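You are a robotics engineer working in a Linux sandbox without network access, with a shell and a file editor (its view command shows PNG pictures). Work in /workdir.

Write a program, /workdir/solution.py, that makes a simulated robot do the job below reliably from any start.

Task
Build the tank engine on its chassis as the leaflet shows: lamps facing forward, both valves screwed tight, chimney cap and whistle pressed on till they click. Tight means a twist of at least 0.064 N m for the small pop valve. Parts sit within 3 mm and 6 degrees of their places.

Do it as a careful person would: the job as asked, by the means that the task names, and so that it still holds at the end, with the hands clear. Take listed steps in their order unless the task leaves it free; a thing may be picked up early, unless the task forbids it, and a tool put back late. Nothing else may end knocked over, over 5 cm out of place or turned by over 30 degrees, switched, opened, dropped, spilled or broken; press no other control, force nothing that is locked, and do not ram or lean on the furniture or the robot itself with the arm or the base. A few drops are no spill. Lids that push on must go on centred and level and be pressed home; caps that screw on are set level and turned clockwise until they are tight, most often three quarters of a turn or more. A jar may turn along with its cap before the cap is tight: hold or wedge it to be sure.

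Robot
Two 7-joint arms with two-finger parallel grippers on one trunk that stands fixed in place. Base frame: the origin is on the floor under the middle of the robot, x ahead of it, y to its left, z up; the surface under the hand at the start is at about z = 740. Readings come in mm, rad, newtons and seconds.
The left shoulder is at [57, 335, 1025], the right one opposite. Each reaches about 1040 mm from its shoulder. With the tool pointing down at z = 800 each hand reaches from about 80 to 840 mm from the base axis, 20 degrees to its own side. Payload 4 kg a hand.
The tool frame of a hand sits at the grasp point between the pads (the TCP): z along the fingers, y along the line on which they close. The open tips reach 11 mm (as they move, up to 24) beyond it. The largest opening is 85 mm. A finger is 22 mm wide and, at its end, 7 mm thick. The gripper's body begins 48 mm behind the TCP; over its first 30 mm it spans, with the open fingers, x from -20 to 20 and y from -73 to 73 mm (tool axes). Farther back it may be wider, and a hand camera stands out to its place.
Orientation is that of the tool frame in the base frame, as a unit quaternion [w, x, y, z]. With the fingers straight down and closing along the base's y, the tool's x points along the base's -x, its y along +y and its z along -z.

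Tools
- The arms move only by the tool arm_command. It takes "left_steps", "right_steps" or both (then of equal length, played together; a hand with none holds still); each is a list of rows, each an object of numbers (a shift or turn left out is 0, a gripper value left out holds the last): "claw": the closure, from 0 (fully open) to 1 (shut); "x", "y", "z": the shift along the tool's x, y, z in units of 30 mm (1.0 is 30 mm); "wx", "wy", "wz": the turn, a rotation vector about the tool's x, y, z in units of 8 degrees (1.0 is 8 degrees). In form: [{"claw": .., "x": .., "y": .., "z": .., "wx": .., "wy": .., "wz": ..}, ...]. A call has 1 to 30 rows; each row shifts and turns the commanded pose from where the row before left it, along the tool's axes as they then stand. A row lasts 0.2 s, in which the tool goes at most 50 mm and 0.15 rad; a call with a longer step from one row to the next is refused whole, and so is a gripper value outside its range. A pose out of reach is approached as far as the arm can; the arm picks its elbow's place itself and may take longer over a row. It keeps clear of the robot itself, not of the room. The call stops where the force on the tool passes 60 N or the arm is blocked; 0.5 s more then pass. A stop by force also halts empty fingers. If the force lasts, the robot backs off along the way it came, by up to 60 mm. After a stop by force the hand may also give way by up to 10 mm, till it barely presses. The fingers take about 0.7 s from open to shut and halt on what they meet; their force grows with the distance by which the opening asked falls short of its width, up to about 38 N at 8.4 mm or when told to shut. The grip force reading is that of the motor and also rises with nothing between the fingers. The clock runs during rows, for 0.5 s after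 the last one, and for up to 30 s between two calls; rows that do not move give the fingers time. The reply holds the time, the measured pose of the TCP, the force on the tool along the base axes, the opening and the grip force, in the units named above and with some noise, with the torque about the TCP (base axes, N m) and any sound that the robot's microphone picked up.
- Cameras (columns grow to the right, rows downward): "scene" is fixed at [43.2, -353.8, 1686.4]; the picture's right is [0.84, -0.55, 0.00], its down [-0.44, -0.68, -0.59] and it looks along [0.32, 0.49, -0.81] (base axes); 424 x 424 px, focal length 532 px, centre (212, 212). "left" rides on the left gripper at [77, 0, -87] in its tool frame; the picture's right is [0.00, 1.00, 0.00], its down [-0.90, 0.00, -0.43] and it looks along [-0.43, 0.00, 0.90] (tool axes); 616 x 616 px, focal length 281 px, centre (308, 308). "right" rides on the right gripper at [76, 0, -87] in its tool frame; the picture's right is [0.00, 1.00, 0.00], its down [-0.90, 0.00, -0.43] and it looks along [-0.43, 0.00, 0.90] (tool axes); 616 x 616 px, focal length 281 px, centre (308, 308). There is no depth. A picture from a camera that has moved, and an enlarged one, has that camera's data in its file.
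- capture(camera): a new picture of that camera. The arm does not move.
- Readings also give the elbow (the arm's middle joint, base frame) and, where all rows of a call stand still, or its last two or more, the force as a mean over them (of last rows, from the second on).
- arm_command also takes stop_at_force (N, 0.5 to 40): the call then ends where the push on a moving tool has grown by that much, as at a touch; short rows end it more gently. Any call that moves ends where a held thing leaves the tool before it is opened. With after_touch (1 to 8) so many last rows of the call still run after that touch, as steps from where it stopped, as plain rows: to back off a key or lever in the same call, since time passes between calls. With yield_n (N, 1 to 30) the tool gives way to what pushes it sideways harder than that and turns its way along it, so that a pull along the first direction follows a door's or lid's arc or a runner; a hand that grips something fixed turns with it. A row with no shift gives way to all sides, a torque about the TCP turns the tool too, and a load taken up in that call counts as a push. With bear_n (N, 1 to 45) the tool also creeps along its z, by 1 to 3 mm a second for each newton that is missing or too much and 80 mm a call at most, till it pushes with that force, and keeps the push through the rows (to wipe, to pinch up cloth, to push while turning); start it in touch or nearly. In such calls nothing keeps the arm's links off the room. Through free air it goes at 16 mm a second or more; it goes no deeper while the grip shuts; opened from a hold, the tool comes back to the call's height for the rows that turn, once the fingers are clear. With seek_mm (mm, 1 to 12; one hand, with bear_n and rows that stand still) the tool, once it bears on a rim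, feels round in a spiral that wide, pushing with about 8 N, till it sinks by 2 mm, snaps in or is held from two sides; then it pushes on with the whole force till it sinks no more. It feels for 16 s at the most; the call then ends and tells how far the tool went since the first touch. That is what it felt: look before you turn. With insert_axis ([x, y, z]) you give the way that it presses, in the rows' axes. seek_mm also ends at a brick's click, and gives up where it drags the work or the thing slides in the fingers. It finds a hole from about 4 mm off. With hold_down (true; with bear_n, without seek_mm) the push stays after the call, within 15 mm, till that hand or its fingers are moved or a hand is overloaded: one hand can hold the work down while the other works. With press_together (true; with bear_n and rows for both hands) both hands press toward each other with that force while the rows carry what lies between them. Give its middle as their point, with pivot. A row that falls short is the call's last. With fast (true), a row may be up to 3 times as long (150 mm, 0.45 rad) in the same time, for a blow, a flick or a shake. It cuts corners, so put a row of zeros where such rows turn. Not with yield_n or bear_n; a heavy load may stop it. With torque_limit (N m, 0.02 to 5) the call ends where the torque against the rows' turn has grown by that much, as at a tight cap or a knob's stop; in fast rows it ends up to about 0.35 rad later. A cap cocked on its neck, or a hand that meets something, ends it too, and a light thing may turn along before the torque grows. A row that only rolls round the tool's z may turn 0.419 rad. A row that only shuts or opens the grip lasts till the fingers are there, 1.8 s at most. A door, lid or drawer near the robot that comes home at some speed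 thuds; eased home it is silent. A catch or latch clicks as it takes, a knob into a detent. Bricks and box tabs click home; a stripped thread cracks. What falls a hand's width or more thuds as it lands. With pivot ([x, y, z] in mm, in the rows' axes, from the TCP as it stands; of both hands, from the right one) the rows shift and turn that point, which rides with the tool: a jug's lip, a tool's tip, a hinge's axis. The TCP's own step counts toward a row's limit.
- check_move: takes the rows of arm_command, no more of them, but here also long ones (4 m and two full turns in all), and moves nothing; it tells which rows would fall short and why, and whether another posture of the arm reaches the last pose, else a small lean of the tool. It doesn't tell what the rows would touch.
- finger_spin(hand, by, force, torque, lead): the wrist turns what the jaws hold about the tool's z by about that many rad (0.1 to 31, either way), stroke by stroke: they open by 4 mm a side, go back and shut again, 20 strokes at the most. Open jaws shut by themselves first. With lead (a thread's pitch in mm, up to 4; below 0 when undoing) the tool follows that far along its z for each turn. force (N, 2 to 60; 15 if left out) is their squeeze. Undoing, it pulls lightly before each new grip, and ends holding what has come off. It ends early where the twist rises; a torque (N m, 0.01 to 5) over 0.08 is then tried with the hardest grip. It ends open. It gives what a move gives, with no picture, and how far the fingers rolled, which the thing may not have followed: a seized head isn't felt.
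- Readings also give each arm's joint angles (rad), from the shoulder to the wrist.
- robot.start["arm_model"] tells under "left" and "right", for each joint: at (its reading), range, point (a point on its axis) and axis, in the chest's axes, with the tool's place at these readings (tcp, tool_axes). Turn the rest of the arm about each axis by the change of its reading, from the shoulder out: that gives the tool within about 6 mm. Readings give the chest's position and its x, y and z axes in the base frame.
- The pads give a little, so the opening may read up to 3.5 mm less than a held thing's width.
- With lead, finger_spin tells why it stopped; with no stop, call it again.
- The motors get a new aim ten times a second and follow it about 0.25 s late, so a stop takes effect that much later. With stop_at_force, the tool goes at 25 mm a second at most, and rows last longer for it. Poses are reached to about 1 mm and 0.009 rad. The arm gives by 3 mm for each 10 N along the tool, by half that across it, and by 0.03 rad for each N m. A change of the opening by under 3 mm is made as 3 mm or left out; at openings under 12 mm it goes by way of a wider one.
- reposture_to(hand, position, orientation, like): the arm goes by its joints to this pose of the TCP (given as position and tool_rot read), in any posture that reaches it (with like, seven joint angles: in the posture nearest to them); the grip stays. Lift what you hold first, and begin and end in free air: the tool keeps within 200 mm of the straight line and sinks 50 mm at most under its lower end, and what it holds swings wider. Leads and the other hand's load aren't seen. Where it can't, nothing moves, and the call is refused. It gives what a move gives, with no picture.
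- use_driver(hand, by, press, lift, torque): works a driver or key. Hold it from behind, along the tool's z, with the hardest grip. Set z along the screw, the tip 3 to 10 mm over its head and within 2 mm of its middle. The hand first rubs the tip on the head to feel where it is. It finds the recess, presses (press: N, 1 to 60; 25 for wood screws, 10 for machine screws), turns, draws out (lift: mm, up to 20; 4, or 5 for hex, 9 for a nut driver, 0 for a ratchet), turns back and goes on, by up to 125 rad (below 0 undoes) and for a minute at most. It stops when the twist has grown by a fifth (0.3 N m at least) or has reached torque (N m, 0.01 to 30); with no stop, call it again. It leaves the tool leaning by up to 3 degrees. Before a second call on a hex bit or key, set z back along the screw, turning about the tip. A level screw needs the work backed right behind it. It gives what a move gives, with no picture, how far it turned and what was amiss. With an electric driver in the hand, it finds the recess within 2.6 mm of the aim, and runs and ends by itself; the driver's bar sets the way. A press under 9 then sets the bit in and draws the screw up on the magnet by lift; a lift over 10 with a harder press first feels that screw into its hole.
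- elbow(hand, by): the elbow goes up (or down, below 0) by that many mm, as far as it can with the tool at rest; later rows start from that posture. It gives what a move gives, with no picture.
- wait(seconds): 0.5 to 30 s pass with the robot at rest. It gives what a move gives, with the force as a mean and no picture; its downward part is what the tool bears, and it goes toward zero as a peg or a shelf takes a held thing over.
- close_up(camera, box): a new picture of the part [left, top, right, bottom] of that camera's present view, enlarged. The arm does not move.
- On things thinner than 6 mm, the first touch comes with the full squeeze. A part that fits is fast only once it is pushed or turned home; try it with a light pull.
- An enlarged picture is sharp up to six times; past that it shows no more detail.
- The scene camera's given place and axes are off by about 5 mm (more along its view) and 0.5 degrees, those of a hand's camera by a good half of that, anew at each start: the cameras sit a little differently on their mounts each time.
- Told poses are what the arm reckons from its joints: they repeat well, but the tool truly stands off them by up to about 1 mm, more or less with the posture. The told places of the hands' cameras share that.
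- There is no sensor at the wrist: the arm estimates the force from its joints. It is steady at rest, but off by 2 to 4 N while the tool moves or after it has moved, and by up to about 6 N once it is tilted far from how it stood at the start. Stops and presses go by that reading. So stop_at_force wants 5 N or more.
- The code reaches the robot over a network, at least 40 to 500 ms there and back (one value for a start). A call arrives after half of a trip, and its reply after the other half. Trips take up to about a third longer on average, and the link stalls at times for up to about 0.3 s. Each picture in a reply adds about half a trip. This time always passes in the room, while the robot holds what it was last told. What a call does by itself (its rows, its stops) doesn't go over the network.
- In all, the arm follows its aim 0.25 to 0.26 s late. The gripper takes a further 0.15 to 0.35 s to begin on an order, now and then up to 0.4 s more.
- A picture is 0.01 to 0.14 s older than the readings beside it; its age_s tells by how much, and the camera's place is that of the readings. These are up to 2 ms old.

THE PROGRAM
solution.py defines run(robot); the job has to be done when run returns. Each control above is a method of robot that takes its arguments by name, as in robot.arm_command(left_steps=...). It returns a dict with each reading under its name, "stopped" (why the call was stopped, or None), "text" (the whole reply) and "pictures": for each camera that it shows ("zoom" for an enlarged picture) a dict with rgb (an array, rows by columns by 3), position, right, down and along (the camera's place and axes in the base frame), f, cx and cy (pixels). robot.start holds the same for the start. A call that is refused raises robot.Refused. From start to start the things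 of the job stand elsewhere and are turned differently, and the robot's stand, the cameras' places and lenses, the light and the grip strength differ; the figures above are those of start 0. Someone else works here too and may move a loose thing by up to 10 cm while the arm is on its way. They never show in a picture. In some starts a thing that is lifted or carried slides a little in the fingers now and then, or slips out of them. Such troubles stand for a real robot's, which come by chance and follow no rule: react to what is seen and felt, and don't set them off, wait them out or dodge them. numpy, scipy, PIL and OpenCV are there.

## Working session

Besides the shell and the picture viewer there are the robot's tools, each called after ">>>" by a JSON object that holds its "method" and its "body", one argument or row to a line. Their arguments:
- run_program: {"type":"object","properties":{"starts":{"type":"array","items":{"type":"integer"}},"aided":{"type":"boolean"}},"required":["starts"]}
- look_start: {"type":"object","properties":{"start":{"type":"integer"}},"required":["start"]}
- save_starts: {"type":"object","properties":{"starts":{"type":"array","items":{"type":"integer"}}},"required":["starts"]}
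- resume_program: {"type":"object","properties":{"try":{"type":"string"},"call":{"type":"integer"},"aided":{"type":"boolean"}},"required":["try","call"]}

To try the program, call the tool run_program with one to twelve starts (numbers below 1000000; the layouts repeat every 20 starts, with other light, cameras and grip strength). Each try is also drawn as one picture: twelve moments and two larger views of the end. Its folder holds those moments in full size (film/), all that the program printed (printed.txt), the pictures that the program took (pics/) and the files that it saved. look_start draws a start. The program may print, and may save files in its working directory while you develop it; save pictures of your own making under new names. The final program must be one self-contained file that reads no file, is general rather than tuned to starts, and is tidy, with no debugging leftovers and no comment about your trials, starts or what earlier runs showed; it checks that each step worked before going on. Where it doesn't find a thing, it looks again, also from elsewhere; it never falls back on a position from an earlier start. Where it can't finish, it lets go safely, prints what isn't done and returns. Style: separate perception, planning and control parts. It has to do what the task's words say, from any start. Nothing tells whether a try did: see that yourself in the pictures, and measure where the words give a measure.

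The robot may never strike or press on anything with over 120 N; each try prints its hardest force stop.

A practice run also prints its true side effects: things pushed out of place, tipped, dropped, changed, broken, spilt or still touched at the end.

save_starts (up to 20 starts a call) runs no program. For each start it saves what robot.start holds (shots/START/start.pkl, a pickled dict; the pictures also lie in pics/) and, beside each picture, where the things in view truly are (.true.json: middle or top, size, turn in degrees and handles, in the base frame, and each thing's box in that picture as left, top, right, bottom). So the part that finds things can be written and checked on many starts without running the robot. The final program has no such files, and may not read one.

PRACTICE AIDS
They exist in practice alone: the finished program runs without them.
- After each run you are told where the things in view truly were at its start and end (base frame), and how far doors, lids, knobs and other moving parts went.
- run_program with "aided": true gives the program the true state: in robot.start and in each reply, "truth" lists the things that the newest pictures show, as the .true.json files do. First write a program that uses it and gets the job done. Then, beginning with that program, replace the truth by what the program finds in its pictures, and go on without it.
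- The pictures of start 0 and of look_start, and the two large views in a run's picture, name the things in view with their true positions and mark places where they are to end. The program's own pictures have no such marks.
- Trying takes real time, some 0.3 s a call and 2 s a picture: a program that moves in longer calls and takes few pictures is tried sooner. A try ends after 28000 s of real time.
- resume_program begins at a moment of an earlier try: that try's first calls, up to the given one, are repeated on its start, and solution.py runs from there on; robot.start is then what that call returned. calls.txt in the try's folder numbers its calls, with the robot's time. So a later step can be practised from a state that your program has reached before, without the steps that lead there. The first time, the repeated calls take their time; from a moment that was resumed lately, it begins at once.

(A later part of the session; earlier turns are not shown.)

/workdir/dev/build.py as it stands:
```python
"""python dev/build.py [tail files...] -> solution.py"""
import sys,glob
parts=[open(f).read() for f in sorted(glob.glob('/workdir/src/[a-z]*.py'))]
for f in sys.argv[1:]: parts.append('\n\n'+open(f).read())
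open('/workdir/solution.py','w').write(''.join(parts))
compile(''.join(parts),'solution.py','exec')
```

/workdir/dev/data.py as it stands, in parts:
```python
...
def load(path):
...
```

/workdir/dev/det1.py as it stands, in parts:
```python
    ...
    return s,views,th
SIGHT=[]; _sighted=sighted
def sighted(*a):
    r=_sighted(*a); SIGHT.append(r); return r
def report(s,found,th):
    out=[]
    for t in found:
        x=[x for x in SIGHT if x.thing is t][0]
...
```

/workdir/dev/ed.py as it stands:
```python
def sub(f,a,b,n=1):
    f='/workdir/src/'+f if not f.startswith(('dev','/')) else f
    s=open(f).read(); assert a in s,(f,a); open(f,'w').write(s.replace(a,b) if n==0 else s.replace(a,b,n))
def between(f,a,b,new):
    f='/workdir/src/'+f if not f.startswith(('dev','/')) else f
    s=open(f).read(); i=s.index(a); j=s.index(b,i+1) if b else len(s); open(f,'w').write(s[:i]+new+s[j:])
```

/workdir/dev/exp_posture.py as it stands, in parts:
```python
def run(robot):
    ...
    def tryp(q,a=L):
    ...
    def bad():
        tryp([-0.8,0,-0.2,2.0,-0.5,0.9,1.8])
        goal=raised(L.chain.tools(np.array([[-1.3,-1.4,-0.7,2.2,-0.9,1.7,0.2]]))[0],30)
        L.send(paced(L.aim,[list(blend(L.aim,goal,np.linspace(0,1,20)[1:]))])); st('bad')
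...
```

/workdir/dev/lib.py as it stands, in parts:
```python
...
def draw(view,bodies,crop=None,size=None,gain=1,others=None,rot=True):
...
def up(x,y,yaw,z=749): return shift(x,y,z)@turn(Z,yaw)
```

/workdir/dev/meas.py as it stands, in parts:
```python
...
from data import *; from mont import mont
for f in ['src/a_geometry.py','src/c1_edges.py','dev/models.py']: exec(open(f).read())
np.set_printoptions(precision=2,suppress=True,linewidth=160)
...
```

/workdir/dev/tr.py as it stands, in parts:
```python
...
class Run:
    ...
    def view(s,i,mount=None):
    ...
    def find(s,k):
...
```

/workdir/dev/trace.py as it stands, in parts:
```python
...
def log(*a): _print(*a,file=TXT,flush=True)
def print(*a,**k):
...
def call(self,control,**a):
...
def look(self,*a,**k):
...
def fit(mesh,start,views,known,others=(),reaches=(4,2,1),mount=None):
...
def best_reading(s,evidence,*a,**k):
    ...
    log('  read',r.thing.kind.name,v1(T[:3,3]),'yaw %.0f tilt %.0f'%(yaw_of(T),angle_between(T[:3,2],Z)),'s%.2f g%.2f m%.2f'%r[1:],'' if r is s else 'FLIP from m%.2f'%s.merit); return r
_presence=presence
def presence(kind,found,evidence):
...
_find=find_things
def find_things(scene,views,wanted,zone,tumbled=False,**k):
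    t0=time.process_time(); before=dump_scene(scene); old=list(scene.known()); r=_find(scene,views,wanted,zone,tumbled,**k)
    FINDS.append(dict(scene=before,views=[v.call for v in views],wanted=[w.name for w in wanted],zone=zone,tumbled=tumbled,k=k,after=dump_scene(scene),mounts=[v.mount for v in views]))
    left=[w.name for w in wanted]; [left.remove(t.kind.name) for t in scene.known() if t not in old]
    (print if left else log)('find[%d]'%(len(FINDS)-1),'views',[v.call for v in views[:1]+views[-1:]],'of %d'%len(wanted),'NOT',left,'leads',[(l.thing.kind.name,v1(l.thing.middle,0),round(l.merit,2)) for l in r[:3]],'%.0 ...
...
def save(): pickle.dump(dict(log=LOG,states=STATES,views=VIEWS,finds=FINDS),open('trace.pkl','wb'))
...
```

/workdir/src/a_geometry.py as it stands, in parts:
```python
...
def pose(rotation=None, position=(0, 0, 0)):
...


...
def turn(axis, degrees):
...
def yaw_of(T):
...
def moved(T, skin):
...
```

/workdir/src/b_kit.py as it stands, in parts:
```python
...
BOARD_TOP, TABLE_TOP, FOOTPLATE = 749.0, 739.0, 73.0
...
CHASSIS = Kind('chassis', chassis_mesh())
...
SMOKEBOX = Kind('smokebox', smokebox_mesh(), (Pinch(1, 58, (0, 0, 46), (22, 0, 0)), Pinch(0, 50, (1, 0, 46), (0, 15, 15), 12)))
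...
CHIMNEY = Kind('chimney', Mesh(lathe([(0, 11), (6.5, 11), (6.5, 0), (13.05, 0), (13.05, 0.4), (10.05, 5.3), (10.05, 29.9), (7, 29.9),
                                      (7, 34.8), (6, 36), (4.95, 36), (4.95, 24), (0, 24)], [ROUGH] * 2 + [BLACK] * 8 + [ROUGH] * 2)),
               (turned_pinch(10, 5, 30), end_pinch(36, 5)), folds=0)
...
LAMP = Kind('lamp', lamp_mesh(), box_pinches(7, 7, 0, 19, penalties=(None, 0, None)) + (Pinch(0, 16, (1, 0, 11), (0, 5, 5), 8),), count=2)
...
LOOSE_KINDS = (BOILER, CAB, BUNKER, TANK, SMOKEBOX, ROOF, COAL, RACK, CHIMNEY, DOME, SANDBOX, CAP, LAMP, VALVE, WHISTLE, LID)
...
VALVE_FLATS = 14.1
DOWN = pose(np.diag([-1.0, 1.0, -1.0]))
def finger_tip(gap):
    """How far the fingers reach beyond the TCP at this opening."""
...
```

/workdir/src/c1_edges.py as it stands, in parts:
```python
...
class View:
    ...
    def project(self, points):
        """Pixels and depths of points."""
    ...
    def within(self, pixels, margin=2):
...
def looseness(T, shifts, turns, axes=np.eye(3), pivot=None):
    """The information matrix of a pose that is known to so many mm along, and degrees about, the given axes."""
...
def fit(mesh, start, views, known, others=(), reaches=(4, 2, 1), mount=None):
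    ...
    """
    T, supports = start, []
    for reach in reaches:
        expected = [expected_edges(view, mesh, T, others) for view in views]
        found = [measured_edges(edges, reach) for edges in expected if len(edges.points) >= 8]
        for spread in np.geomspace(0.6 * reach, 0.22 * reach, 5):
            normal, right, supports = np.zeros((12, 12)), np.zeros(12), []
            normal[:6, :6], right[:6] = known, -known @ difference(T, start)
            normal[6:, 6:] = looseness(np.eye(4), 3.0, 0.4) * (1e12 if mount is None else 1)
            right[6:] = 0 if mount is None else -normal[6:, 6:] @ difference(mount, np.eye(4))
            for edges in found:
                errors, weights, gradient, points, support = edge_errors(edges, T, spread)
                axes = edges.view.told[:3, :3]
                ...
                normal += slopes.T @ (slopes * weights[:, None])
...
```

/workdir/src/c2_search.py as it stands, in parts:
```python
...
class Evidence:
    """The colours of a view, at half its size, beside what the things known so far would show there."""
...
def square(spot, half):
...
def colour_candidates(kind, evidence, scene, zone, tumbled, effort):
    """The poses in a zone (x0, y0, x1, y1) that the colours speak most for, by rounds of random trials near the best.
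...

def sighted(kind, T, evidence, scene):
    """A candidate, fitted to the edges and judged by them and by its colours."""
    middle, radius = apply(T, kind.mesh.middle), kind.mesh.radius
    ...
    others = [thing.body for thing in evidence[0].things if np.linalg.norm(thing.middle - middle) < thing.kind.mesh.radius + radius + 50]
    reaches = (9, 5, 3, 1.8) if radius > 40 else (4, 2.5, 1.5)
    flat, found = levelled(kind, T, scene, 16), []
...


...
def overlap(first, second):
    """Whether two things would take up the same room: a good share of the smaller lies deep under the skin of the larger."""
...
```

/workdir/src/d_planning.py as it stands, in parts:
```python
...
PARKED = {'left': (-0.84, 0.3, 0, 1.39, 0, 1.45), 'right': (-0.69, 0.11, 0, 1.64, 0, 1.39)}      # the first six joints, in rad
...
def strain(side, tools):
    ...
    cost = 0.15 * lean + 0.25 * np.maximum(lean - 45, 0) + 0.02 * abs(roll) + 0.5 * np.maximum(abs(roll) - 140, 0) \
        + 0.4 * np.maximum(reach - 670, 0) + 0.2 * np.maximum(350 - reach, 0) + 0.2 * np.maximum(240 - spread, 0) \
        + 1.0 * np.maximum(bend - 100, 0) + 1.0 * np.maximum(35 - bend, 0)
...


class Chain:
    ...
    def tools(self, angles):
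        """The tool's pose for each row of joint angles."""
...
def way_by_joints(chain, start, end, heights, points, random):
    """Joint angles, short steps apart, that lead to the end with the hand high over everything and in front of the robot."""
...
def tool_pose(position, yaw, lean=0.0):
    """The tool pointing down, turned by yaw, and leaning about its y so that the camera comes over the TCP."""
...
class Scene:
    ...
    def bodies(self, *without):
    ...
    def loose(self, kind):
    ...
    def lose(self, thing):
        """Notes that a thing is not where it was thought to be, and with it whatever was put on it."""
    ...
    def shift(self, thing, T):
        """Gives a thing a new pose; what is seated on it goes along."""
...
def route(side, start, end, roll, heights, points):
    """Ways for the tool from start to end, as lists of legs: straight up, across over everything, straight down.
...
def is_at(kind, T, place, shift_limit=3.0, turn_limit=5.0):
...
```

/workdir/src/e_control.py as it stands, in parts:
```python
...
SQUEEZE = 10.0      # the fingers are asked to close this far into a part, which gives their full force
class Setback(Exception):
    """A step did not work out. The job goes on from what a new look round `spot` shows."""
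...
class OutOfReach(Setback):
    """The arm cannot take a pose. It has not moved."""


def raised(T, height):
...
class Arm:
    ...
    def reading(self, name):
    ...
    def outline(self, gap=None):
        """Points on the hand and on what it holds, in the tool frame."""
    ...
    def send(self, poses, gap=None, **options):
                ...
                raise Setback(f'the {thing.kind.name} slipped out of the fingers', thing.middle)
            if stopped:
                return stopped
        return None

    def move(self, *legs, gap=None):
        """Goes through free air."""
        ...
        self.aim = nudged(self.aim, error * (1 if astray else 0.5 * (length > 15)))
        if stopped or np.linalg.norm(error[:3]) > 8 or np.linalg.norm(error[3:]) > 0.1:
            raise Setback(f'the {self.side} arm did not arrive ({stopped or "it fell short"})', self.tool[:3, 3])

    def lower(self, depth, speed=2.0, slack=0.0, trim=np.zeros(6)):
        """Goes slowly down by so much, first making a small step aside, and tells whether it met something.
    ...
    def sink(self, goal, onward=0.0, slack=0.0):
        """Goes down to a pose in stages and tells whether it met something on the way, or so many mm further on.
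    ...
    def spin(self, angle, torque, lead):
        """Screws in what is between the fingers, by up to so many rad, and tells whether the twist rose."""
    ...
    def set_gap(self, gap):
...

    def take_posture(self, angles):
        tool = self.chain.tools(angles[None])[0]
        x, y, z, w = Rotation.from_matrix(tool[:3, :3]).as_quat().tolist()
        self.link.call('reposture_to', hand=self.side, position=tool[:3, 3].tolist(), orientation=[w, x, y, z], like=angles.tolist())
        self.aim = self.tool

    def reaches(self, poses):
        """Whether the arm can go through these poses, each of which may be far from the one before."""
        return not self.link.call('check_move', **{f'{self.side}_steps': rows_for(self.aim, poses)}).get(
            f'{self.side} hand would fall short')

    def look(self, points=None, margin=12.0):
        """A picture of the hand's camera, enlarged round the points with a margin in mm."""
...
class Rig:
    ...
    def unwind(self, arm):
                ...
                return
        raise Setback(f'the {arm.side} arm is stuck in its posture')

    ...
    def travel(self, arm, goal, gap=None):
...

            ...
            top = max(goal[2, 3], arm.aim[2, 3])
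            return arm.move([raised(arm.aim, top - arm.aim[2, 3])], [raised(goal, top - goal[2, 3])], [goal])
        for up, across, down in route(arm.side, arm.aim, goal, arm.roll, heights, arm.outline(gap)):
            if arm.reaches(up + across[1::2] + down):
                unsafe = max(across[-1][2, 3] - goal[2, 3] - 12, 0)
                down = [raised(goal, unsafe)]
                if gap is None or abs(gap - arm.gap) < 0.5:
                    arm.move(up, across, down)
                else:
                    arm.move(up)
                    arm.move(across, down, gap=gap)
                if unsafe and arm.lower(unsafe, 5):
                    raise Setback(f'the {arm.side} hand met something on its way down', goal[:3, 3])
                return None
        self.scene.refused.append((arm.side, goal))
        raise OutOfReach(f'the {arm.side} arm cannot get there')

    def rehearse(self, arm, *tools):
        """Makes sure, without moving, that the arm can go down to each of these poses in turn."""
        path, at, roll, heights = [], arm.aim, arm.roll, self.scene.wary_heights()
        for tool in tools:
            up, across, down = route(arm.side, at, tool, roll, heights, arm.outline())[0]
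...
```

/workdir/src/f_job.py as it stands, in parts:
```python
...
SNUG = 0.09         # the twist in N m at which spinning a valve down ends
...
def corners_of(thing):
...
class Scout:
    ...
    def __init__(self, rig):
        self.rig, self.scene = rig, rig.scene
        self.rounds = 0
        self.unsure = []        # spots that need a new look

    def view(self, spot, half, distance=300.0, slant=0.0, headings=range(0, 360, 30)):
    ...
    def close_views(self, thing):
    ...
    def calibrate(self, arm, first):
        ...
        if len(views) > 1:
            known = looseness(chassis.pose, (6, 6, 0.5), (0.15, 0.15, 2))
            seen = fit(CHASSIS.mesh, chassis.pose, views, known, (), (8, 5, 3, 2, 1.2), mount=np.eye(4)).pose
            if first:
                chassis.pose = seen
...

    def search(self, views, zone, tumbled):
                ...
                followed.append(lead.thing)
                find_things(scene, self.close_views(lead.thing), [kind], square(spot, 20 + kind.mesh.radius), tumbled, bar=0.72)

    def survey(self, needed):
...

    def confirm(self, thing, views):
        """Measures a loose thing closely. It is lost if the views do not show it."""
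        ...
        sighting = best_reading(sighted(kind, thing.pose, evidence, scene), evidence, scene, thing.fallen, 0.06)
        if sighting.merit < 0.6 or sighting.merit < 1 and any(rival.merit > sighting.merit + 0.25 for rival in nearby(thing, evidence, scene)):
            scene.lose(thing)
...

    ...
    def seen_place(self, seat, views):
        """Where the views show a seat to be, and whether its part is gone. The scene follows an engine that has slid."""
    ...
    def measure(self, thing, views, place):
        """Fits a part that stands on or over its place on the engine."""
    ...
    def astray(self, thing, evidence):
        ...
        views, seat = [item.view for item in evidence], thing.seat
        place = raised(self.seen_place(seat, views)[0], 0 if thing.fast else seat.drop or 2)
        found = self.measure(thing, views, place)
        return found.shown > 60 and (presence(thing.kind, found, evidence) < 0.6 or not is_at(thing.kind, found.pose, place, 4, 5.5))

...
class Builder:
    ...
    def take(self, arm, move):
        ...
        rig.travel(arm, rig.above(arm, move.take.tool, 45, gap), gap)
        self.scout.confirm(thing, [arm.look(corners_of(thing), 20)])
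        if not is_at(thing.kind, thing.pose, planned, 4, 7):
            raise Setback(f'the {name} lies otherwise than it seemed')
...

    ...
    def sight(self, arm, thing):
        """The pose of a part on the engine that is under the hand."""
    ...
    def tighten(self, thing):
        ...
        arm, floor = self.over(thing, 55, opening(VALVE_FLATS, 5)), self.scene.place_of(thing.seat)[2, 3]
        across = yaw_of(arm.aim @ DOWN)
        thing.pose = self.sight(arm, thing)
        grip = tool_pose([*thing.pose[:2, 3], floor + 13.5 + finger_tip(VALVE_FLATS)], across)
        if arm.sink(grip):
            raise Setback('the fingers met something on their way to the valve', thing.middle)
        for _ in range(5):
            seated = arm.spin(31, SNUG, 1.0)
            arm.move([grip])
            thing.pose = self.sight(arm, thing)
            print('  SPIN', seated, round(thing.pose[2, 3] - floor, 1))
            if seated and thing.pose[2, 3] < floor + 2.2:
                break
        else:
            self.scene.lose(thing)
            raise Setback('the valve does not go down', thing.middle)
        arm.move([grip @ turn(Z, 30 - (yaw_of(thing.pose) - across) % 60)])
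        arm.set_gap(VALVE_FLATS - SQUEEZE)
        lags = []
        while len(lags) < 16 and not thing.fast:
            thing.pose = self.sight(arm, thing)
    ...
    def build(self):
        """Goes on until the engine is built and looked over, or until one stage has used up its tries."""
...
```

```bash
cd /workdir; cat >> dev/exp_posture.py <<'E'
_r=run
def run(robot):
    if 'arm_model' not in robot.start or 'right' not in robot.start['pictures'] or 'left' not in robot.start['pictures']:
        s=pickle.load(open('/workdir/shots/0/start.pkl','rb')); s.update({k:v for k,v in robot.start.items() if k!='pictures'}); robot.start.update(s)
    _r(robot)
E
python dev/build.py dev/trace.py dev/exp_posture.py
```

```text
(no output)
```

>>> {"method": "resume_program", "body": {
  "try": "022_start0",
  "call": 1
}}

```text
start 0: the program crashed; ended at 20 s after 6 calls; force stops 0; side effects: none; picture: runs/023_start0/film.png
truly, at the start (base frame, mm): engine chassis middle [382.0, 237.0, 789.0], turned -92.0 degrees; side tank middle [318.0, 500.0, 772.0], turned -90.0 degrees; filler lid middle [281.0, 507.0, 755.0], turned 27.0 degrees; small sandbox middle [451.0, -75.0, 759.0], turned -178.0 degrees; engine headlamp middle [283.0, -10.0, 758.0], turned -73.0 degrees; side tank middle [378.0, 500.0, 772.0], turned -90.0 degrees; filler lid middle [261.0, 438.0, 755.0], turned -39.0 degrees; small sandbox middle [427.0, -2.0, 759.0], turned 169.0 degrees; engine headlamp middle [277.0, 148.0, 758.0], turned -118.0 degrees; smokebox middle [269.0, 65.0, 792.0], turned 84.0 degrees; engine boiler middle [505.0, 206.0, 795.0], turned -90.0 degrees; chimney middle [320.0, -12.0, 767.0], turned -54.0 degrees; brass dome cover middle [540.0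, -31.0, 763.0], turned 34.0 degrees; coal bunker middle [520.0, 525.0, 774.0], turned 0.0 degrees; coal load middle [442.0, 512.0, 758.0], turned 0.0 degrees; engine cab middle [521.0, 378.0, 793.0], turned 0.0 degrees
truly, at the end (base frame, mm): engine chassis middle [382.0, 237.0, 789.0], turned -92.0 degrees; side tank middle [318.0, 500.0, 772.0], turned -90.0 degrees; filler lid middle [281.0, 507.0, 755.0], turned 27.0 degrees; small sandbox middle [451.0, -75.0, 759.0], turned -178.0 degrees; engine headlamp middle [283.0, -10.0, 758.0], turned -73.0 degrees; side tank middle [378.0, 500.0, 772.0], turned -90.0 degrees; filler lid middle [261.0, 438.0, 755.0], turned -39.0 degrees; small sandbox middle [427.0, -2.0, 759.0], turned 169.0 degrees; engine headlamp middle [277.0, 148.0, 758.0], turned -118.0 degrees; smokebox middle [269.0, 65.0, 792.0], turned 84.0 degrees; engine boiler middle [505.0, 206.0, 795.0], turned -90.0 degrees; chimney middle [320.0, -12.0, 767.0], turned -54.0 degrees; brass dome cover middle [540.0, -31.0, 763.0], turned 34.0 degrees; coal bunker middle [520.0, 525.0, 774.0], turned 0.0 degrees; coal load middle [442.0, 512.0, 758.0], turned 0.0 degrees; engine cab middle [521.0, 378.0, 793.0], turned 0.0 degrees
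ok t8.4 [336 -556 1078] [-0.6 0.1 0.1 1.6 -0.0 1.4 0.0] [96 -361 1443]
ok t12.3 [431 442 1041] [-0.9 0.0 -0.3 2.0 -0.5 0.9 1.8] [55 332 1446]
bad t16.3 [273 150 995] [-0.9 -0.9 -1.1 2.1 -0.5 1.2 -0.4] [-151 88 1297]
ok t18.1 [334 206 1099] [-0.8 -0.6 -0.8 1.9 -0.4 1.2 -0.3] [-94 168 1381]
ok t19.7 [292 159 1032] [-0.9 -0.7 -1.0 2.1 -0.5 1.2 -0.4] [-138 117 1329]
Traceback (most recent call last):
  File "solution.py", line 2366, in run
    _r(robot)
    ~~^^^^^^^
  File "solution.py", line 2357, in run
    r=link.call('elbow',hand='left',by=600); st('elbow'); _print(r['stopped'],[k for k in r if not k.startswith(('left_','right_'))]); L.aim=L.tool
  File "solution.py", line 2265, in call
    try: r=_call(self,control,**a); CALLS[0]+=1
           ~~~~~^^^^^^^^^^^^^^^^^^
  File "solution.py", line 1530, in call
    raise Setback(f'{control} was refused: {refusal}') from None
<run_path>.Setback: elbow was refused: 600 is not a number from -400 to 400
```

```bash
cd /workdir; python - <<'E'
s=open('dev/exp_posture.py').read()
s=s.replace('by=600','by=400').replace("""        tryp([-0.8,0,-0.2,2.0,-0.5,0.9,1.8])
""","""        tryp([-1.6,0.2,-1.0,2.0,-0.2,1.0,1.9])
""").replace("[-1.3,-1.4,-0.7,2.2,-0.9,1.7,0.2]]))[0],30)","[-1.5,-1.3,-0.6,2.2,-0.8,1.8,0.2]]))[0],0)")
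open('dev/exp_posture.py','w').write(s)
E
python dev/build.py dev/trace.py dev/exp_posture.py
```

```text
(no output)
```

>>> {"method": "resume_program", "body": {
  "try": "022_start0",
  "call": 1
}}

```text
start 0: the program ran to its end; ended at 60 s after 12 calls; force stops 0; side effects: none; picture: runs/024_start0/film.png
truly, at the start (base frame, mm): engine chassis middle [382.0, 237.0, 789.0], turned -92.0 degrees; side tank middle [318.0, 500.0, 772.0], turned -90.0 degrees; filler lid middle [281.0, 507.0, 755.0], turned 27.0 degrees; small sandbox middle [451.0, -75.0, 759.0], turned -178.0 degrees; engine headlamp middle [283.0, -10.0, 758.0], turned -73.0 degrees; side tank middle [378.0, 500.0, 772.0], turned -90.0 degrees; filler lid middle [261.0, 438.0, 755.0], turned -39.0 degrees; small sandbox middle [427.0, -2.0, 759.0], turned 169.0 degrees; engine headlamp middle [277.0, 148.0, 758.0], turned -118.0 degrees; smokebox middle [269.0, 65.0, 792.0], turned 84.0 degrees; engine boiler middle [505.0, 206.0, 795.0], turned -90.0 degrees; chimney middle [320.0, -12.0, 767.0], turned -54.0 degrees; brass dome cover middle [540.0, -31.0, 763.0], turned 34.0 degrees; coal bunker middle [520.0, 525.0, 774.0], turned 0.0 degrees; coal load middle [442.0, 512.0, 758.0], turned 0.0 degrees; engine cab middle [521.0, 378.0, 793.0], turned 0.0 degrees
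truly, at the end (base frame, mm): engine chassis middle [382.0, 237.0, 789.0], turned -92.0 degrees; side tank middle [318.0, 500.0, 772.0], turned -90.0 degrees; filler lid middle [281.0, 507.0, 755.0], turned 27.0 degrees; small sandbox middle [451.0, -75.0, 759.0], turned -178.0 degrees; engine headlamp middle [283.0, -10.0, 758.0], turned -73.0 degrees; side tank middle [378.0, 500.0, 772.0], turned -90.0 degrees; filler lid middle [261.0, 438.0, 755.0], turned -39.0 degrees; small sandbox middle [427.0, -2.0, 759.0], turned 169.0 degrees; engine headlamp middle [277.0, 148.0, 758.0], turned -118.0 degrees; smokebox middle [269.0, 65.0, 792.0], turned 84.0 degrees; engine boiler middle [505.0, 206.0, 795.0], turned -90.0 degrees; chimney middle [320.0, -12.0, 767.0], turned -54.0 degrees; brass dome cover middle [540.0, -31.0, 763.0], turned 34.0 degrees; coal bunker middle [520.0, 525.0, 774.0], turned 0.0 degrees; coal load middle [442.0, 512.0, 758.0], turned 0.0 degrees; engine cab middle [521.0, 378.0, 793.0], turned 0.0 degrees
ok t8.4 [335 -556 1078] [-0.6 0.1 0.1 1.6 -0.0 1.4 0.0] [94 -361 1443]
ok t12.2 [358 459 989] [-1.6 0.2 -1.0 2.0 -0.2 1.0 1.9] [51 404 1439]
bad t16.0 [271 193 988] [-1.5 -1.3 -0.6 2.2 -0.8 1.7 0.2] [8 -70 1146]
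REF [-1.3 -0.9 -0.5 2.0 -0.6 1.7 0.2]  it found no way there; nothing moved
ok t17.8 [270 202 1031] [-1.4 -1.1 -0.6 2.1 -0.7 1.7 0.1] [-14 -46 1198]
elbow t19.0 [270 202 1030] [-1.4 -1.1 -0.6 2.1 -0.7 1.7 0.1] [-14 -47 1197]
None ['stopped', 'text', 'time_s', 'left hand out of reach, approached as far as the arm can', 'chest position', 'chest axes', 'pictures']
elbow t20.2 [270 202 1030] [-1.4 -1.1 -0.6 2.1 -0.7 1.7 0.1] [-14 -47 1198]
ok t25.2 [353 655 1080] [-0.8 0.3 -0.0 1.4 0.0 1.4 0.2] [139 426 1427]
ok t34.2 [353 655 1080] [-0.8 0.3 0.0 1.4 -0.0 1.5 -2.6] [143 424 1426]
ok t50.2 [549 178 983] [0.3 0.5 -0.0 1.4 0.0 1.2 2.6] [258 281 1393]
ok t58.7 [780 167 1212] [0.6 0.7 0.0 1.4 1.9 1.2 -0.0] [284 178 1347]
elbow t59.8 [780 167 1212] [0.6 0.7 0.0 1.4 1.9 1.2 -0.0] [284 178 1347]
```

```bash
cd /workdir; cat > /tmp/e4.py <<'E'
exec(open('/workdir/dev/ed.py').read())
sub('d_planning.py','0.2 * np.maximum(240 - spread, 0)','0.12 * np.maximum(300 - spread, 0)')
sub('c1_edges.py','looseness(np.eye(4), 3.0, 0.4)','looseness(np.eye(4), (3, 3, 6), 0.4)')
sub('f_job.py','''            known = looseness(chassis.pose, (6, 6, 0.5), (0.15, 0.15, 2))
            seen = fit(CHASSIS.mesh, chassis.pose, views, known, (), (8, 5, 3, 2, 1.2), mount=np.eye(4)).pose
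''','''            level = shift(*chassis.pose[:2, 3], BOARD_TOP) @ turn(Z, yaw_of(chassis.pose))
            known = looseness(level, (6, 6, 0.4), (0.15, 0.15, 2))
            seen = fit(CHASSIS.mesh, level, views, known, (), (9, 7, 5, 3, 2, 1.2), mount=np.eye(4)).pose
''')
between('e_control.py','        for _ in range(5):\n            start = np.array(arm.reading',"        raise Setback(f'the {arm.side} arm is stuck",'''        for _ in range(10):
            start = np.array(arm.reading('joint angles'))
            end = np.append(PARKED[arm.side], np.clip(start[6], -2, 2))
            way = way_by_joints(arm.chain, start, end, heights, arm.outline(), self.random)
            if all(arm.take_posture(angles) for angles in way) or arm.take_posture(end):
                return
            start = np.array(arm.reading('joint angles'))
            arm.take_posture(start + 0.2 * self.random.random(7) * np.clip(end - start, -1, 1))
''')
between('e_control.py','    def take_posture(self','    def reaches(','''    def take_posture(self, angles):
        """Goes by the joints to these angles, and tells whether there was a way."""
        tool = self.chain.tools(angles[None])[0]
        x, y, z, w = Rotation.from_matrix(tool[:3, :3]).as_quat().tolist()
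        try:
            self.link.call('reposture_to', hand=self.side, position=tool[:3, 3].tolist(), orientation=[w, x, y, z], like=angles.tolist())
        except Setback:
            return False
        self.aim = self.tool
        return True

''')
between('f_job.py','        across = yaw_of(arm.aim @ DOWN)','        arm.set_gap(VALVE_FLATS - SQUEEZE)','''        thing.pose = self.sight(arm, thing)
        height = floor + 13.5 + finger_tip(VALVE_FLATS)
        if arm.sink(tool_pose([*thing.pose[:2, 3], height], yaw_of(arm.aim @ DOWN))):
            raise Setback('the fingers met something on their way to the valve', thing.middle)
        for _ in range(5):
            seated = arm.spin(31, SNUG, 1.0)
            grip = tool_pose([*thing.pose[:2, 3], height], yaw_of(arm.aim @ DOWN))
            arm.move([grip @ turn(Z, angle) for angle in np.linspace(0, np.clip(arm.roll, -120, 0) - arm.roll, 4)])
            thing.pose = self.sight(arm, thing)
            print('  SPIN', seated, round(thing.pose[2, 3] - floor, 1))
            if seated and thing.pose[2, 3] < floor + 2.2:
                break
        else:
            self.scene.lose(thing)
            raise Setback('the valve does not go down', thing.middle)
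        yaw = yaw_of(arm.aim @ DOWN)
        arm.move([tool_pose([*thing.pose[:2, 3], height], yaw + (yaw_of(thing.pose) - yaw) % 60 - 30)])
''')
sub('f_job.py','''        place = raised(self.seen_place(seat, views)[0], 0 if thing.fast else seat.drop or 2)
        found = self.measure(thing, views, place)
''','''        place = self.seen_place(seat, views)[0]
        found = self.measure(thing, views, raised(place, 0 if thing.fast else 2))
        place = raised(place, 0 if thing.fast else np.clip(found.pose[2, 3] - place[2, 3], 0, seat.drop or 2))
''')
sub('c2_search.py','''def sighted(kind, T, evidence, scene):
    """A candidate, fitted to the edges and judged by them and by its colours."""''','''def sighted(kind, T, evidence, scene, rough=True):
    """A candidate, rough or already within a few mm, fitted to the edges and judged by them and by its colours."""''')
sub('c2_search.py','if radius > 40 else (4, 2.5, 1.5)','if rough and radius > 40 else (4, 2.5, 1.5) if rough else (2.5, 1.5)')
between('f_job.py','    def confirm(self','        if sighting.merit < 0.6 or','''    def confirm(self, thing, views, again=False):
        """Measures a loose thing closely, or makes sure again that it has not moved. It is lost if the views do not show it."""
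        scene, kind = self.scene, thing.kind
        evidence = [Evidence(view, scene.known(thing)) for view in views]
        sighting = sighted(kind, thing.pose, evidence, scene, rough=False)
        if not again or sighting.merit < 0.85:
            sighting = max(sighting, sighted(kind, thing.pose, evidence, scene), key=lambda rival: rival.merit + 0.05 * (rival is sighting))
            sighting = best_reading(sighting, evidence, scene, thing.fallen, 0.06)
''')
sub('f_job.py','''        self.scout.confirm(thing, [arm.look(corners_of(thing), 20)])
        if not is_at(thing.kind, thing.pose, planned, 3, 5):''','''        self.scout.confirm(thing, [arm.look(corners_of(thing), 20)], again=True)
        if not is_at(thing.kind, thing.pose, planned, 3, 5):''')
sub('dev/trace.py',"""_presence=presence""","""_sighted=sighted
def sighted(kind,T,evidence,scene,rough=True):
    r=_sighted(kind,T,evidence,scene,rough)
    if not rough: log('  fine',kind.name,'s%.2f g%.2f m%.2f'%r[1:])
    return r
_presence=presence""")
E
python /tmp/e4.py; python dev/build.py; grep -n "read \(lamp\|smokebox\|chimney \[\)" runs/022_start4/trace.txt | cut -c1-120 | head -24; cat > /tmp/t3.py <<'E'
exec(open('/workdir/dev/tr.py').read())
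r=Run('022_start4')
ims=[]
for k,kind,T in [(4,LAMP,up(363,47,-93)),(1,SMOKEBOX,up(538,-79,108)),(3,CHIMNEY,up(601,-98,0))]:
    sc,views,wanted,zone,tum=r.find(k); ev=[Evidence(v,sc.known()) for v in views]
    s=sighted(kind,T,ev,sc); print(kind.name,s.thing.pose[:3,3].round(1),s[1:])
    vs=sorted(views,key=lambda v:np.linalg.norm(v.project(T[:3,3])[0]-v.size/2))[:2]
    ims+=[draw(v,[(kind.mesh,s.thing.pose)],crop=1.8,size=220,gain=1.3,others=sc.bodies()) for v in vs]
Image.fromarray(np.concatenate(ims,1)).save('/workdir/view/a.png')
E
python /tmp/t3.py
```

```text
47:  read smokebox [538.6 -79.5 749.3] yaw 110 tilt 0 s0.43 g0.68 m0.77 
53:  read chimney [600.8 -98.0 749.0] yaw 91 tilt 0 s0.41 g0.69 m0.75 
57:  read lamp [558.1 2.2 749.6] yaw 99 tilt 0 s0.50 g0.57 m0.79 
58:  read lamp [363.6 46.9 749.4] yaw -92 tilt 0 s0.46 g0.58 m0.76 
64:  read smokebox [538.6 -79.5 749.3] yaw 110 tilt 0 s0.43 g0.68 m0.77 
65:  read smokebox [538.6 -79.5 749.3] yaw 110 tilt 0 s0.43 g0.68 m0.77 FLIP from m0.66
66:  read chimney [600.8 -98.0 749.0] yaw -147 tilt 0 s0.41 g0.71 m0.76 
67:  read lamp [363.6 46.9 749.4] yaw -92 tilt 0 s0.46 g0.59 m0.75 
73:  read smokebox [538.7 -79.7 750.3] yaw 108 tilt 0 s0.61 g0.60 m0.92 
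79:  read chimney [601.5 -98.3 749.0] yaw 138 tilt 0 s0.42 g0.76 m0.80 
96:  read lamp [363.1 46.0 749.7] yaw -91 tilt 0 s0.32 g0.62 m0.63 
97:  read lamp [363.1 46.0 749.7] yaw -91 tilt 0 s0.32 g0.62 m0.62 
103:  read lamp [363.5 46.0 748.7] yaw -93 tilt 0 s0.47 g0.66 m0.80 
187:  read smokebox [537.5 -78.6 748.8] yaw 108 tilt 0 s0.81 g0.70 m1.16 
193:  read smokebox [537.7 -78.6 749.1] yaw 108 tilt 0 s0.76 g0.89 m1.20 
484:  read chimney [601.0 -98.4 749.1] yaw 138 tilt 0 s0.78 g0.79 m1.17 
490:  read chimney [601.1 -98.6 749.1] yaw 138 tilt 0 s0.82 g0.85 m1.25 
733:  read lamp [362.8 47.3 749.1] yaw -93 tilt 0 s0.83 g0.75 m1.20 
739:  read lamp [363.0 47.6 749.3] yaw -93 tilt 0 s0.85 g0.58 m1.14 
760:  read lamp [558.2 2.7 749.1] yaw 97 tilt 0 s0.84 g0.58 m1.13 
766:  read lamp [558.0 3.1 749.0] yaw 97 tilt 0 s0.82 g0.42 m1.03 
781:  read lamp [549.4 -58.6 749.1] yaw 180 tilt 0 s0.88 g0.68 m1.22 
787:  read lamp [549.7 -58.9 749.0] yaw 180 tilt 0 s0.90 g0.49 m1.14 
lamp [363.2  46.  749.6] (0.3173501249536092, 0.6146702406598549, 0.6246852452835366)
smokebox [538.6 -79.5 749.3] (0.42811122563003773, 0.6826194181183876, 0.7694209346892316)
chimney [601.5 -98.3 749. ] (0.4213339481205412, 0.7044149293096733, 0.7735414127753779)
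```

View /workdir/view/a.png

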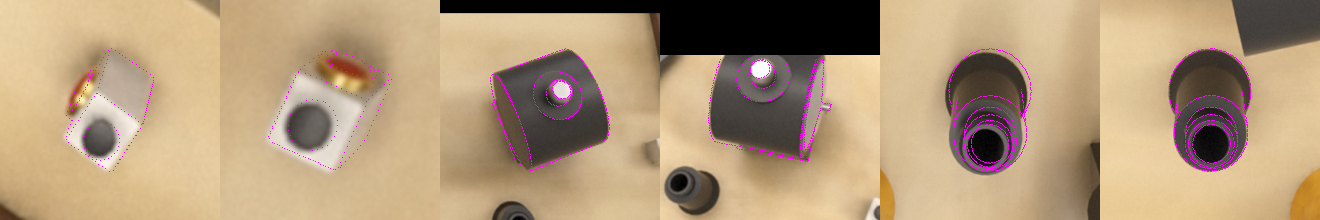

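```bash
cd /workdir; cat > /tmp/t4.py <<'E'
exec(open('/workdir/dev/tr.py').read())
import sys
def refined(s,ev):
    kind,T=s.thing.kind,s.thing.pose; middle=s.thing.middle; radius=kind.mesh.radius
    near = sorted(ev, key=lambda item: np.linalg.norm(item.view.project(middle)[0] - item.view.size / 2))[:4]
    views = [item.view for item in near if item.view.within(item.view.project(middle)[0], -radius)]
    others = [thing.body for thing in ev[0].things if np.linalg.norm(thing.middle - middle) < thing.kind.mesh.radius + radius + 50]
    fs=[fit(kind.mesh,T,[v],looseness(T,0.7,0.2,pivot=middle),others,(1.5,)) for v in views]
    n=sum(f.shown for f in fs); return sum(f.support*f.shown for f in fs)/max(n,1)*min(1,n/60)+.5*s.gain
for name in sys.argv[1:]:
    r=Run(name); sc,views,wanted,zone,tum=r.find(1); full=r.scene(0); tr=[];fa=[]
    for kind in LOOSE_KINDS:
        ev=[Evidence(v,[t for t in full.known() if t.kind is not kind]) for v in views]
        for T in colour_candidates(kind,ev,full,zone,False,1):
            s=sighted(kind,T,ev,full)
            if any(overlap(s.thing,o) for o in full.known(full.board,full.chassis) if o.kind is not kind): continue
            true=any(np.linalg.norm(t.middle-s.thing.middle)<3 for t in full.loose(kind))
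            if s.merit>.35: (tr if true else fa).append((round(refined(s,ev),2),round(s.merit,2),kind.name))
    print(name,'true',sorted(tr)[:7],'\n  false',sorted(fa)[::-1][:6])
E
(python /tmp/t4.py 022_start4 022_start0 > /tmp/a.txt 2>&1 &  python /tmp/t4.py 022_start2 021_start1 > /tmp/b.txt 2>&1; wait); cat /tmp/a.txt /tmp/b.txt
```

```text
022_start4 true [(0.52, 0.52, 'sandbox'), (0.52, 0.52, 'sandbox'), (0.57, 0.57, 'sandbox'), (0.65, 0.6, 'chimney cap'), (0.67, 0.62, 'boiler'), (0.81, 0.76, 'lamp'), (0.83, 0.76, 'chimney')] 
  false [(0.87, 0.85, 'rack'), (0.82, 0.82, 'bunker'), (0.8, 0.77, 'side tank'), (0.78, 0.8, 'side tank'), (0.78, 0.78, 'cab'), (0.7, 0.68, 'valve')]
022_start0 true [(0.5, 0.5, 'whistle'), (0.51, 0.51, 'whistle'), (0.55, 0.53, 'sandbox'), (0.56, 0.56, 'valve'), (0.63, 0.62, 'sandbox'), (0.66, 0.63, 'sandbox'), (0.69, 0.68, 'boiler')] 
  false [(0.82, 0.73, 'side tank'), (0.73, 0.71, 'valve'), (0.69, 0.69, 'smokebox'), (0.68, 0.66, 'valve'), (0.67, 0.65, 'whistle'), (0.63, 0.6, 'dome cover')]
022_start2 true [(0.53, 0.53, 'sandbox'), (0.57, 0.56, 'sandbox'), (0.64, 0.63, 'sandbox'), (0.66, 0.59, 'whistle'), (0.67, 0.66, 'filler lid'), (0.72, 0.72, 'rack'), (0.73, 0.7, 'boiler')] 
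  false [(0.92, 0.87, 'chimney cap'), (0.8, 0.81, 'smokebox'), (0.77, 0.78, 'side tank'), (0.77, 0.75, 'valve'), (0.7, 0.74, 'bunker'), (0.7, 0.69, 'valve')]
021_start1 true [(0.48, 0.48, 'lamp'), (0.53, 0.53, 'sandbox'), (0.59, 0.58, 'sandbox'), (0.61, 0.54, 'filler lid'), (0.64, 0.63, 'sandbox'), (0.7, 0.66, 'whistle'), (0.71, 0.68, 'chimney cap')] 
  false [(0.84, 0.83, 'valve'), (0.84, 0.81, 'lamp'), (0.81, 0.86, 'smokebox'), (0.79, 0.67, 'side tank'), (0.78, 0.78, 'valve'), (0.74, 0.77, 'side tank')]
```

```bash
cd /workdir; cat > /tmp/e5.py <<'E'
exec(open('/workdir/dev/ed.py').read())
sub('f_job.py','''                find_things(scene, self.close_views(lead.thing), [kind], square(spot, 20 + kind.mesh.radius), tumbled, bar=0.72)
''','''                bar = max(0.72 - 0.03 * self.followed[kind], 0.62)
                find_things(scene, self.close_views(lead.thing), [kind], square(spot, 20 + kind.mesh.radius), tumbled, bar)
                self.followed[kind] += 1
''')
sub('f_job.py','''        self.rounds = 0
''','''        self.rounds = 0
        self.followed = Counter()       # how many leads to each kind have been looked at closely
''')
sub('dev/trace.py','def find_things(scene,views,wanted,zone,tumbled=False,**k):','def find_things(scene,views,wanted,zone,tumbled=False,bar=.78):\n    k=dict(bar=bar)')
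sub('e_control.py','"""The arm cannot take a pose. It has not moved."""','"""The arm cannot take a pose."""')
sub('e_control.py','''        if stopped or np.linalg.norm(error[:3]) > 8 or np.linalg.norm(error[3:]) > 0.1:
            raise Setback(f'the {self.side} arm did not arrive ({stopped or "it fell short"})', self.tool[:3, 3])
''','''        if stopped:
            raise Setback(f'the {self.side} arm did not arrive: {stopped}', self.tool[:3, 3])
        if np.linalg.norm(error[:3]) > 8 or np.linalg.norm(error[3:]) > 0.1:
            raise OutOfReach(f'the {self.side} arm fell short')
''')
between('e_control.py','        for up, across, down in route(arm.side, arm.aim, goal','    def rehearse(','''        try:
            for up, across, down in route(arm.side, arm.aim, goal, arm.roll, heights, arm.outline(gap)):
                if arm.reaches(up + across[1::2] + down):
                    break
            else:
                raise OutOfReach(f'the {arm.side} arm cannot get there')
            unsafe = max(across[-1][2, 3] - goal[2, 3] - 12, 0)
            if gap is None or abs(gap - arm.gap) < 0.5:
                arm.move(up, across, [raised(goal, unsafe)])
            else:
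                arm.move(up)
                arm.move(across, [raised(goal, unsafe)], gap=gap)
        except OutOfReach:
            self.scene.refused.append((arm.side, goal))
            raise
        if unsafe and arm.lower(unsafe, 5):
            raise Setback(f'the {arm.side} hand met something on its way down', goal[:3, 3])

''')
sub('e_control.py','''            return arm.move([raised(arm.aim, top - arm.aim[2, 3])], [raised(goal, top - goal[2, 3])], [goal])
''','''            arm.move([raised(arm.aim, top - arm.aim[2, 3])], [raised(goal, top - goal[2, 3])], [goal])
            return
''')
E
python /tmp/e5.py; python dev/build.py dev/trace.py
```

```text
(no output)
```

>>> {"method": "run_program", "body": {
  "starts": [0,2,3,5]
}}

```text
start 0: the program ran to its end; ended at 923 s after 398 calls; force stops 0; side effects: none; picture: runs/025_start0/film.png
truly, at the start (base frame, mm): engine chassis middle [382.0, 237.0, 789.0], turned -92.0 degrees; side tank middle [318.0, 500.0, 772.0], turned -90.0 degrees; filler lid middle [281.0, 507.0, 755.0], turned 27.0 degrees; small sandbox middle [451.0, -75.0, 759.0], turned -178.0 degrees; engine headlamp middle [283.0, -10.0, 758.0], turned -73.0 degrees; side tank middle [378.0, 500.0, 772.0], turned -90.0 degrees; filler lid middle [261.0, 438.0, 755.0], turned -39.0 degrees; small sandbox middle [427.0, -2.0, 759.0], turned 169.0 degrees; engine headlamp middle [277.0, 148.0, 758.0], turned -118.0 degrees; smokebox middle [269.0, 65.0, 792.0], turned 84.0 degrees; engine boiler middle [505.0, 206.0, 795.0], turned -90.0 degrees; chimney middle [320.0, -12.0, 767.0], turned -54.0 degrees; brass dome cover middle [540.0, -31.0, 763.0], turned 34.0 degrees; coal bunker middle [520.0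, 525.0, 774.0], turned 0.0 degrees; coal load middle [442.0, 512.0, 758.0], turned 0.0 degrees; engine cab middle [521.0, 378.0, 793.0], turned 0.0 degrees
truly, at the end (base frame, mm): engine chassis middle [382.0, 237.0, 789.0], turned -92.0 degrees; side tank middle [424.0, 236.0, 845.0], turned -92.0 degrees; filler lid middle [281.0, 507.0, 755.0], turned 27.0 degrees; small sandbox middle [451.0, -75.0, 759.0], turned -178.0 degrees; engine headlamp middle [283.0, -10.0, 758.0], turned -73.0 degrees; side tank middle [340.0, 239.0, 845.0], turned -92.0 degrees; filler lid middle [261.0, 438.0, 755.0], turned -39.0 degrees; small sandbox middle [427.0, -2.0, 759.0], turned 169.0 degrees; engine headlamp middle [277.0, 148.0, 758.0], turned -118.0 degrees; smokebox middle [377.0, 111.0, 865.0], turned -92.0 degrees; engine boiler middle [381.0, 217.0, 868.0], turned -92.0 degrees; chimney middle [320.0, -12.0, 767.0], turned -54.0 degrees; brass dome cover middle [540.0, -31.0, 763.0], turned 34.0 degrees; coal bunker middle [520.0, 525.0, 774.0], turned 0.0 degrees; coal load middle [443.0, 512.0, 758.0], turned 0.0 degrees; engine cab middle [521.0, 378.0, 793.0], turned 0.0 degrees
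#115 right side tank: the side tank slipped out of the fingers
#296 front valve: no grip is free for the front valve
#396 Not done: dev limit at front valve

start 2: the program ran to its end; ended at 1369 s after 744 calls; force stops 0; side effects: none; picture: runs/025_start2/film.png
truly, at the start (base frame, mm): engine chassis middle [365.0, 200.0, 789.0], turned -90.0 degrees; side tank middle [318.0, 500.0, 772.0], turned -90.0 degrees; filler lid middle [270.0, 525.0, 755.0], turned -128.0 degrees; small sandbox middle [279.0, -38.0, 759.0], turned -168.0 degrees; engine headlamp middle [261.0, 6.0, 758.0], turned 10.0 degrees; side tank middle [409.0, 418.0, 772.0], turned -4.0 degrees; filler lid middle [277.0, 482.0, 755.0], turned 75.0 degrees; small sandbox middle [336.0, -114.0, 759.0], turned -101.0 degrees; engine headlamp middle [392.0, -101.0, 758.0], turned -95.0 degrees; smokebox middle [398.0, -37.0, 792.0], turned -117.0 degrees; engine boiler middle [505.0, 206.0, 795.0], turned -90.0 degrees; chimney middle [263.0, 88.0, 767.0], turned 130.0 degrees; brass dome cover middle [539.0, -122.0, 763.0], turned 146.0 degrees; coal bunker middle [529.0, 517.0, 774.0], turned -154.0 degrees; coal load middle [442.0, 512.0, 758.0], turned 0.0 degrees; engine cab middle [521.0, 378.0, 793.0], turned 0.0 degrees
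truly, at the end (base frame, mm): engine chassis middle [365.0, 200.0, 789.0], turned -90.0 degrees; side tank middle [407.0, 200.0, 845.0], turned -90.0 degrees; filler lid middle [407.0, 156.0, 868.0], turned -169.0 degrees; small sandbox middle [410.0, 84.0, 832.0], turned -90.0 degrees; engine headlamp middle [324.0, 38.0, 831.0], turned -90.0 degrees; side tank middle [323.0, 201.0, 845.0], turned -90.0 degrees; filler lid middle [322.0, 156.0, 868.0], turned 38.0 degrees; small sandbox middle [321.0, 84.0, 832.0], turned 90.0 degrees; engine headlamp middle [408.0, 39.0, 831.0], turned -90.0 degrees; smokebox middle [365.0, 74.0, 865.0], turned -90.0 degrees; engine boiler middle [365.0, 181.0, 868.0], turned -90.0 degrees; chimney middle [365.0, 74.0, 916.0], turned 51.0 degrees; brass dome cover middle [365.0, 156.0, 910.0], turned -173.0 degrees; coal bunker middle [365.0, 345.0, 847.0], turned -90.0 degrees; coal load middle [365.0, 344.0, 874.0], turned -90.0 degrees; engine cab middle [365.0, 293.0, 866.0], turned 90.0 degrees
#233 front valve: the valve is not where it was
#744 The engine is built.

start 3: the program ran to its end; ended at 1513 s after 717 calls; force stops 0; side effects: none; picture: runs/025_start3/film.png
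truly, at the start (base frame, mm): engine chassis middle [465.0, 250.0, 789.0], turned -90.0 degrees; side tank middle [418.0, 550.0, 772.0], turned -90.0 degrees; filler lid middle [549.0, 497.0, 755.0], turned -135.0 degrees; small sandbox middle [376.0, 169.0, 759.0], turned -63.0 degrees; engine headlamp middle [558.0, 45.0, 758.0], turned -23.0 degrees; side tank middle [478.0, 550.0, 772.0], turned -90.0 degrees; filler lid middle [360.0, 484.0, 755.0], turned -148.0 degrees; small sandbox middle [414.0, 26.0, 759.0], turned 124.0 degrees; engine headlamp middle [628.0, -4.0, 758.0], turned 27.0 degrees; smokebox middle [570.0, -4.0, 792.0], turned -90.0 degrees; engine boiler middle [612.0, 256.0, 795.0], turned -69.0 degrees; chimney middle [412.0, -25.0, 767.0], turned 170.0 degrees; brass dome cover middle [508.0, -51.0, 763.0], turned -26.0 degrees; coal bunker middle [620.0, 575.0, 774.0], turned 0.0 degrees; coal load middle [545.0, 580.0, 758.0], turned 167.0 degrees; engine cab middle [621.0, 428.0, 793.0], turned 0.0 degrees
truly, at the end (base frame, mm): engine chassis middle [465.0, 250.0, 789.0], turned -90.0 degrees; side tank middle [423.0, 250.0, 845.0], turned -90.0 degrees; filler lid middle [507.0, 206.0, 868.0], turned -100.0 degrees; small sandbox middle [422.0, 134.0, 832.0], turned -90.0 degrees; engine headlamp middle [507.0, 88.0, 831.0], turned -90.0 degrees; side tank middle [507.0, 250.0, 845.0], turned -90.0 degrees; filler lid middle [423.0, 206.0, 868.0], turned -167.0 degrees; small sandbox middle [509.0, 134.0, 832.0], turned -90.0 degrees; engine headlamp middle [424.0, 88.0, 831.0], turned -90.0 degrees; smokebox middle [466.0, 124.0, 865.0], turned -90.0 degrees; engine boiler middle [465.0, 231.0, 868.0], turned -90.0 degrees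; chimney middle [466.0, 124.0, 916.0], turned -153.0 degrees; brass dome cover middle [465.0, 206.0, 910.0], turned -9.0 degrees; coal bunker middle [465.0, 395.0, 847.0], turned -90.0 degrees; coal load middle [465.0, 395.0, 874.0], turned 89.0 degrees; engine cab middle [466.0, 343.0, 866.0], turned -90.0 degrees
#717 The engine is built.

start 5: the program ran to its end; ended at 1315 s after 714 calls; force stops 0; side effects: none; picture: runs/025_start5/film.png
truly, at the start (base frame, mm): engine chassis middle [515.0, 150.0, 789.0], turned -90.0 degrees; side tank middle [468.0, 450.0, 772.0], turned -90.0 degrees; filler lid middle [414.0, 480.0, 755.0], turned -90.0 degrees; small sandbox middle [682.0, -103.0, 759.0], turned -114.0 degrees; engine headlamp middle [687.0, 7.0, 758.0], turned -120.0 degrees; side tank middle [528.0, 450.0, 772.0], turned -90.0 degrees; filler lid middle [414.0, 425.0, 755.0], turned -90.0 degrees; small sandbox middle [411.0, 85.0, 759.0], turned -16.0 degrees; engine headlamp middle [635.0, -47.0, 758.0], turned 152.0 degrees; smokebox middle [599.0, -114.0, 792.0], turned -13.0 degrees; engine boiler middle [655.0, 156.0, 795.0], turned -90.0 degrees; chimney middle [674.0, -145.0, 767.0], turned -79.0 degrees; brass dome cover middle [421.0, -96.0, 763.0], turned -13.0 degrees; coal bunker middle [680.0, 446.0, 774.0], turned -55.0 degrees; coal load middle [592.0, 462.0, 758.0], turned 0.0 degrees; engine cab middle [671.0, 328.0, 793.0], turned 0.0 degrees
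truly, at the end (base frame, mm): engine chassis middle [515.0, 150.0, 789.0], turned -90.0 degrees; side tank middle [473.0, 151.0, 845.0], turned -90.0 degrees; filler lid middle [557.0, 107.0, 868.0], turned -109.0 degrees; engine headlamp middle [473.0, -12.0, 831.0], turned -90.0 degrees; side tank middle [557.0, 150.0, 845.0], turned -90.0 degrees; filler lid middle [474.0, 107.0, 868.0], turned -83.0 degrees; small sandbox middle [472.0, 34.0, 832.0], turned -90.0 degrees; engine headlamp middle [557.0, -11.0, 831.0], turned -89.0 degrees; smokebox middle [515.0, 25.0, 865.0], turned -89.0 degrees; engine boiler middle [515.0, 131.0, 868.0], turned -90.0 degrees; chimney middle [516.0, 25.0, 916.0], turned -51.0 degrees; brass dome cover middle [515.0, 106.0, 910.0], turned 26.0 degrees; coal bunker middle [516.0, 296.0, 847.0], turned -90.0 degrees; coal load middle [516.0, 296.0, 874.0], turned -90.0 degrees; engine cab middle [515.0, 243.0, 866.0], turned 90.0 degrees; cab roof middle [515.0, 244.0, 917.0], turned 90.0 degrees
#714 The engine is built.
```

```bash
cd /workdir; ls runs/025_start3/film; for s in 2 3 5; do grep '^\*\*' runs/025_start$s/trace.txt | grep -v "PUT" | cut -c3-60 | tr '\n' ';'; echo; done; python - <<'E'
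exec(open('/workdir/dev/tr.py').read())
r=Run('025_start3'); n=len(r.views)
ims=[cv2.resize(r.view(i).rgb[::-1,::-1],(440,440),interpolation=cv2.INTER_AREA) for i in range(n-6,n)]
Image.fromarray(np.concatenate([np.concatenate(ims[:3],1),np.concatenate(ims[3:],1)])).save('/workdir/view/a.png')
E
```

```text
00_0s.png
01_49s.png
02_84s.png
03_117s.png
04_199s.png
05_277s.png
06_347s.png
07_586s.png
08_891s.png
09_1102s.png
10_1295s.png
11_1513s.png
   SPIN False 2.1;   SPIN True 1.0;   LAGS [0.  0.2 1.1 4.4] 14.4; front valve: the valve is not where it was;   SPIN False 2.7;   SPIN True 1.1;   LAGS [0.  0.6 1.  4.4] 14.4;   PRESS True 1 1.0;   PRESS True 1 1.1; The engine is built.;
   SPIN False 2.7;   SPIN True 0.9;   LAGS [0.  0.4 0.5 1.9 5. ] 14.4;   SPIN False 2.4;   SPIN True 0.9;   LAGS [0.  0.7 0.7 3.6] 14.4;   PRESS True 1 0.8;   PRESS True 1 1.3; The engine is built.;
 find[2] views [15, 26] of 21 NOT ['cab'] leads [('cab', ';   SPIN False 1.9;   SPIN True 0.2;   LAGS [0.  0.5 0.5 2.6] 14.4;   SPIN False 2.0;   SPIN True 1.1;   LAGS [0.  0.4 0.  3.1] 14.4;   PRESS True 1 1.3;   PRESS True 1 1.0; The engine is built.;
```

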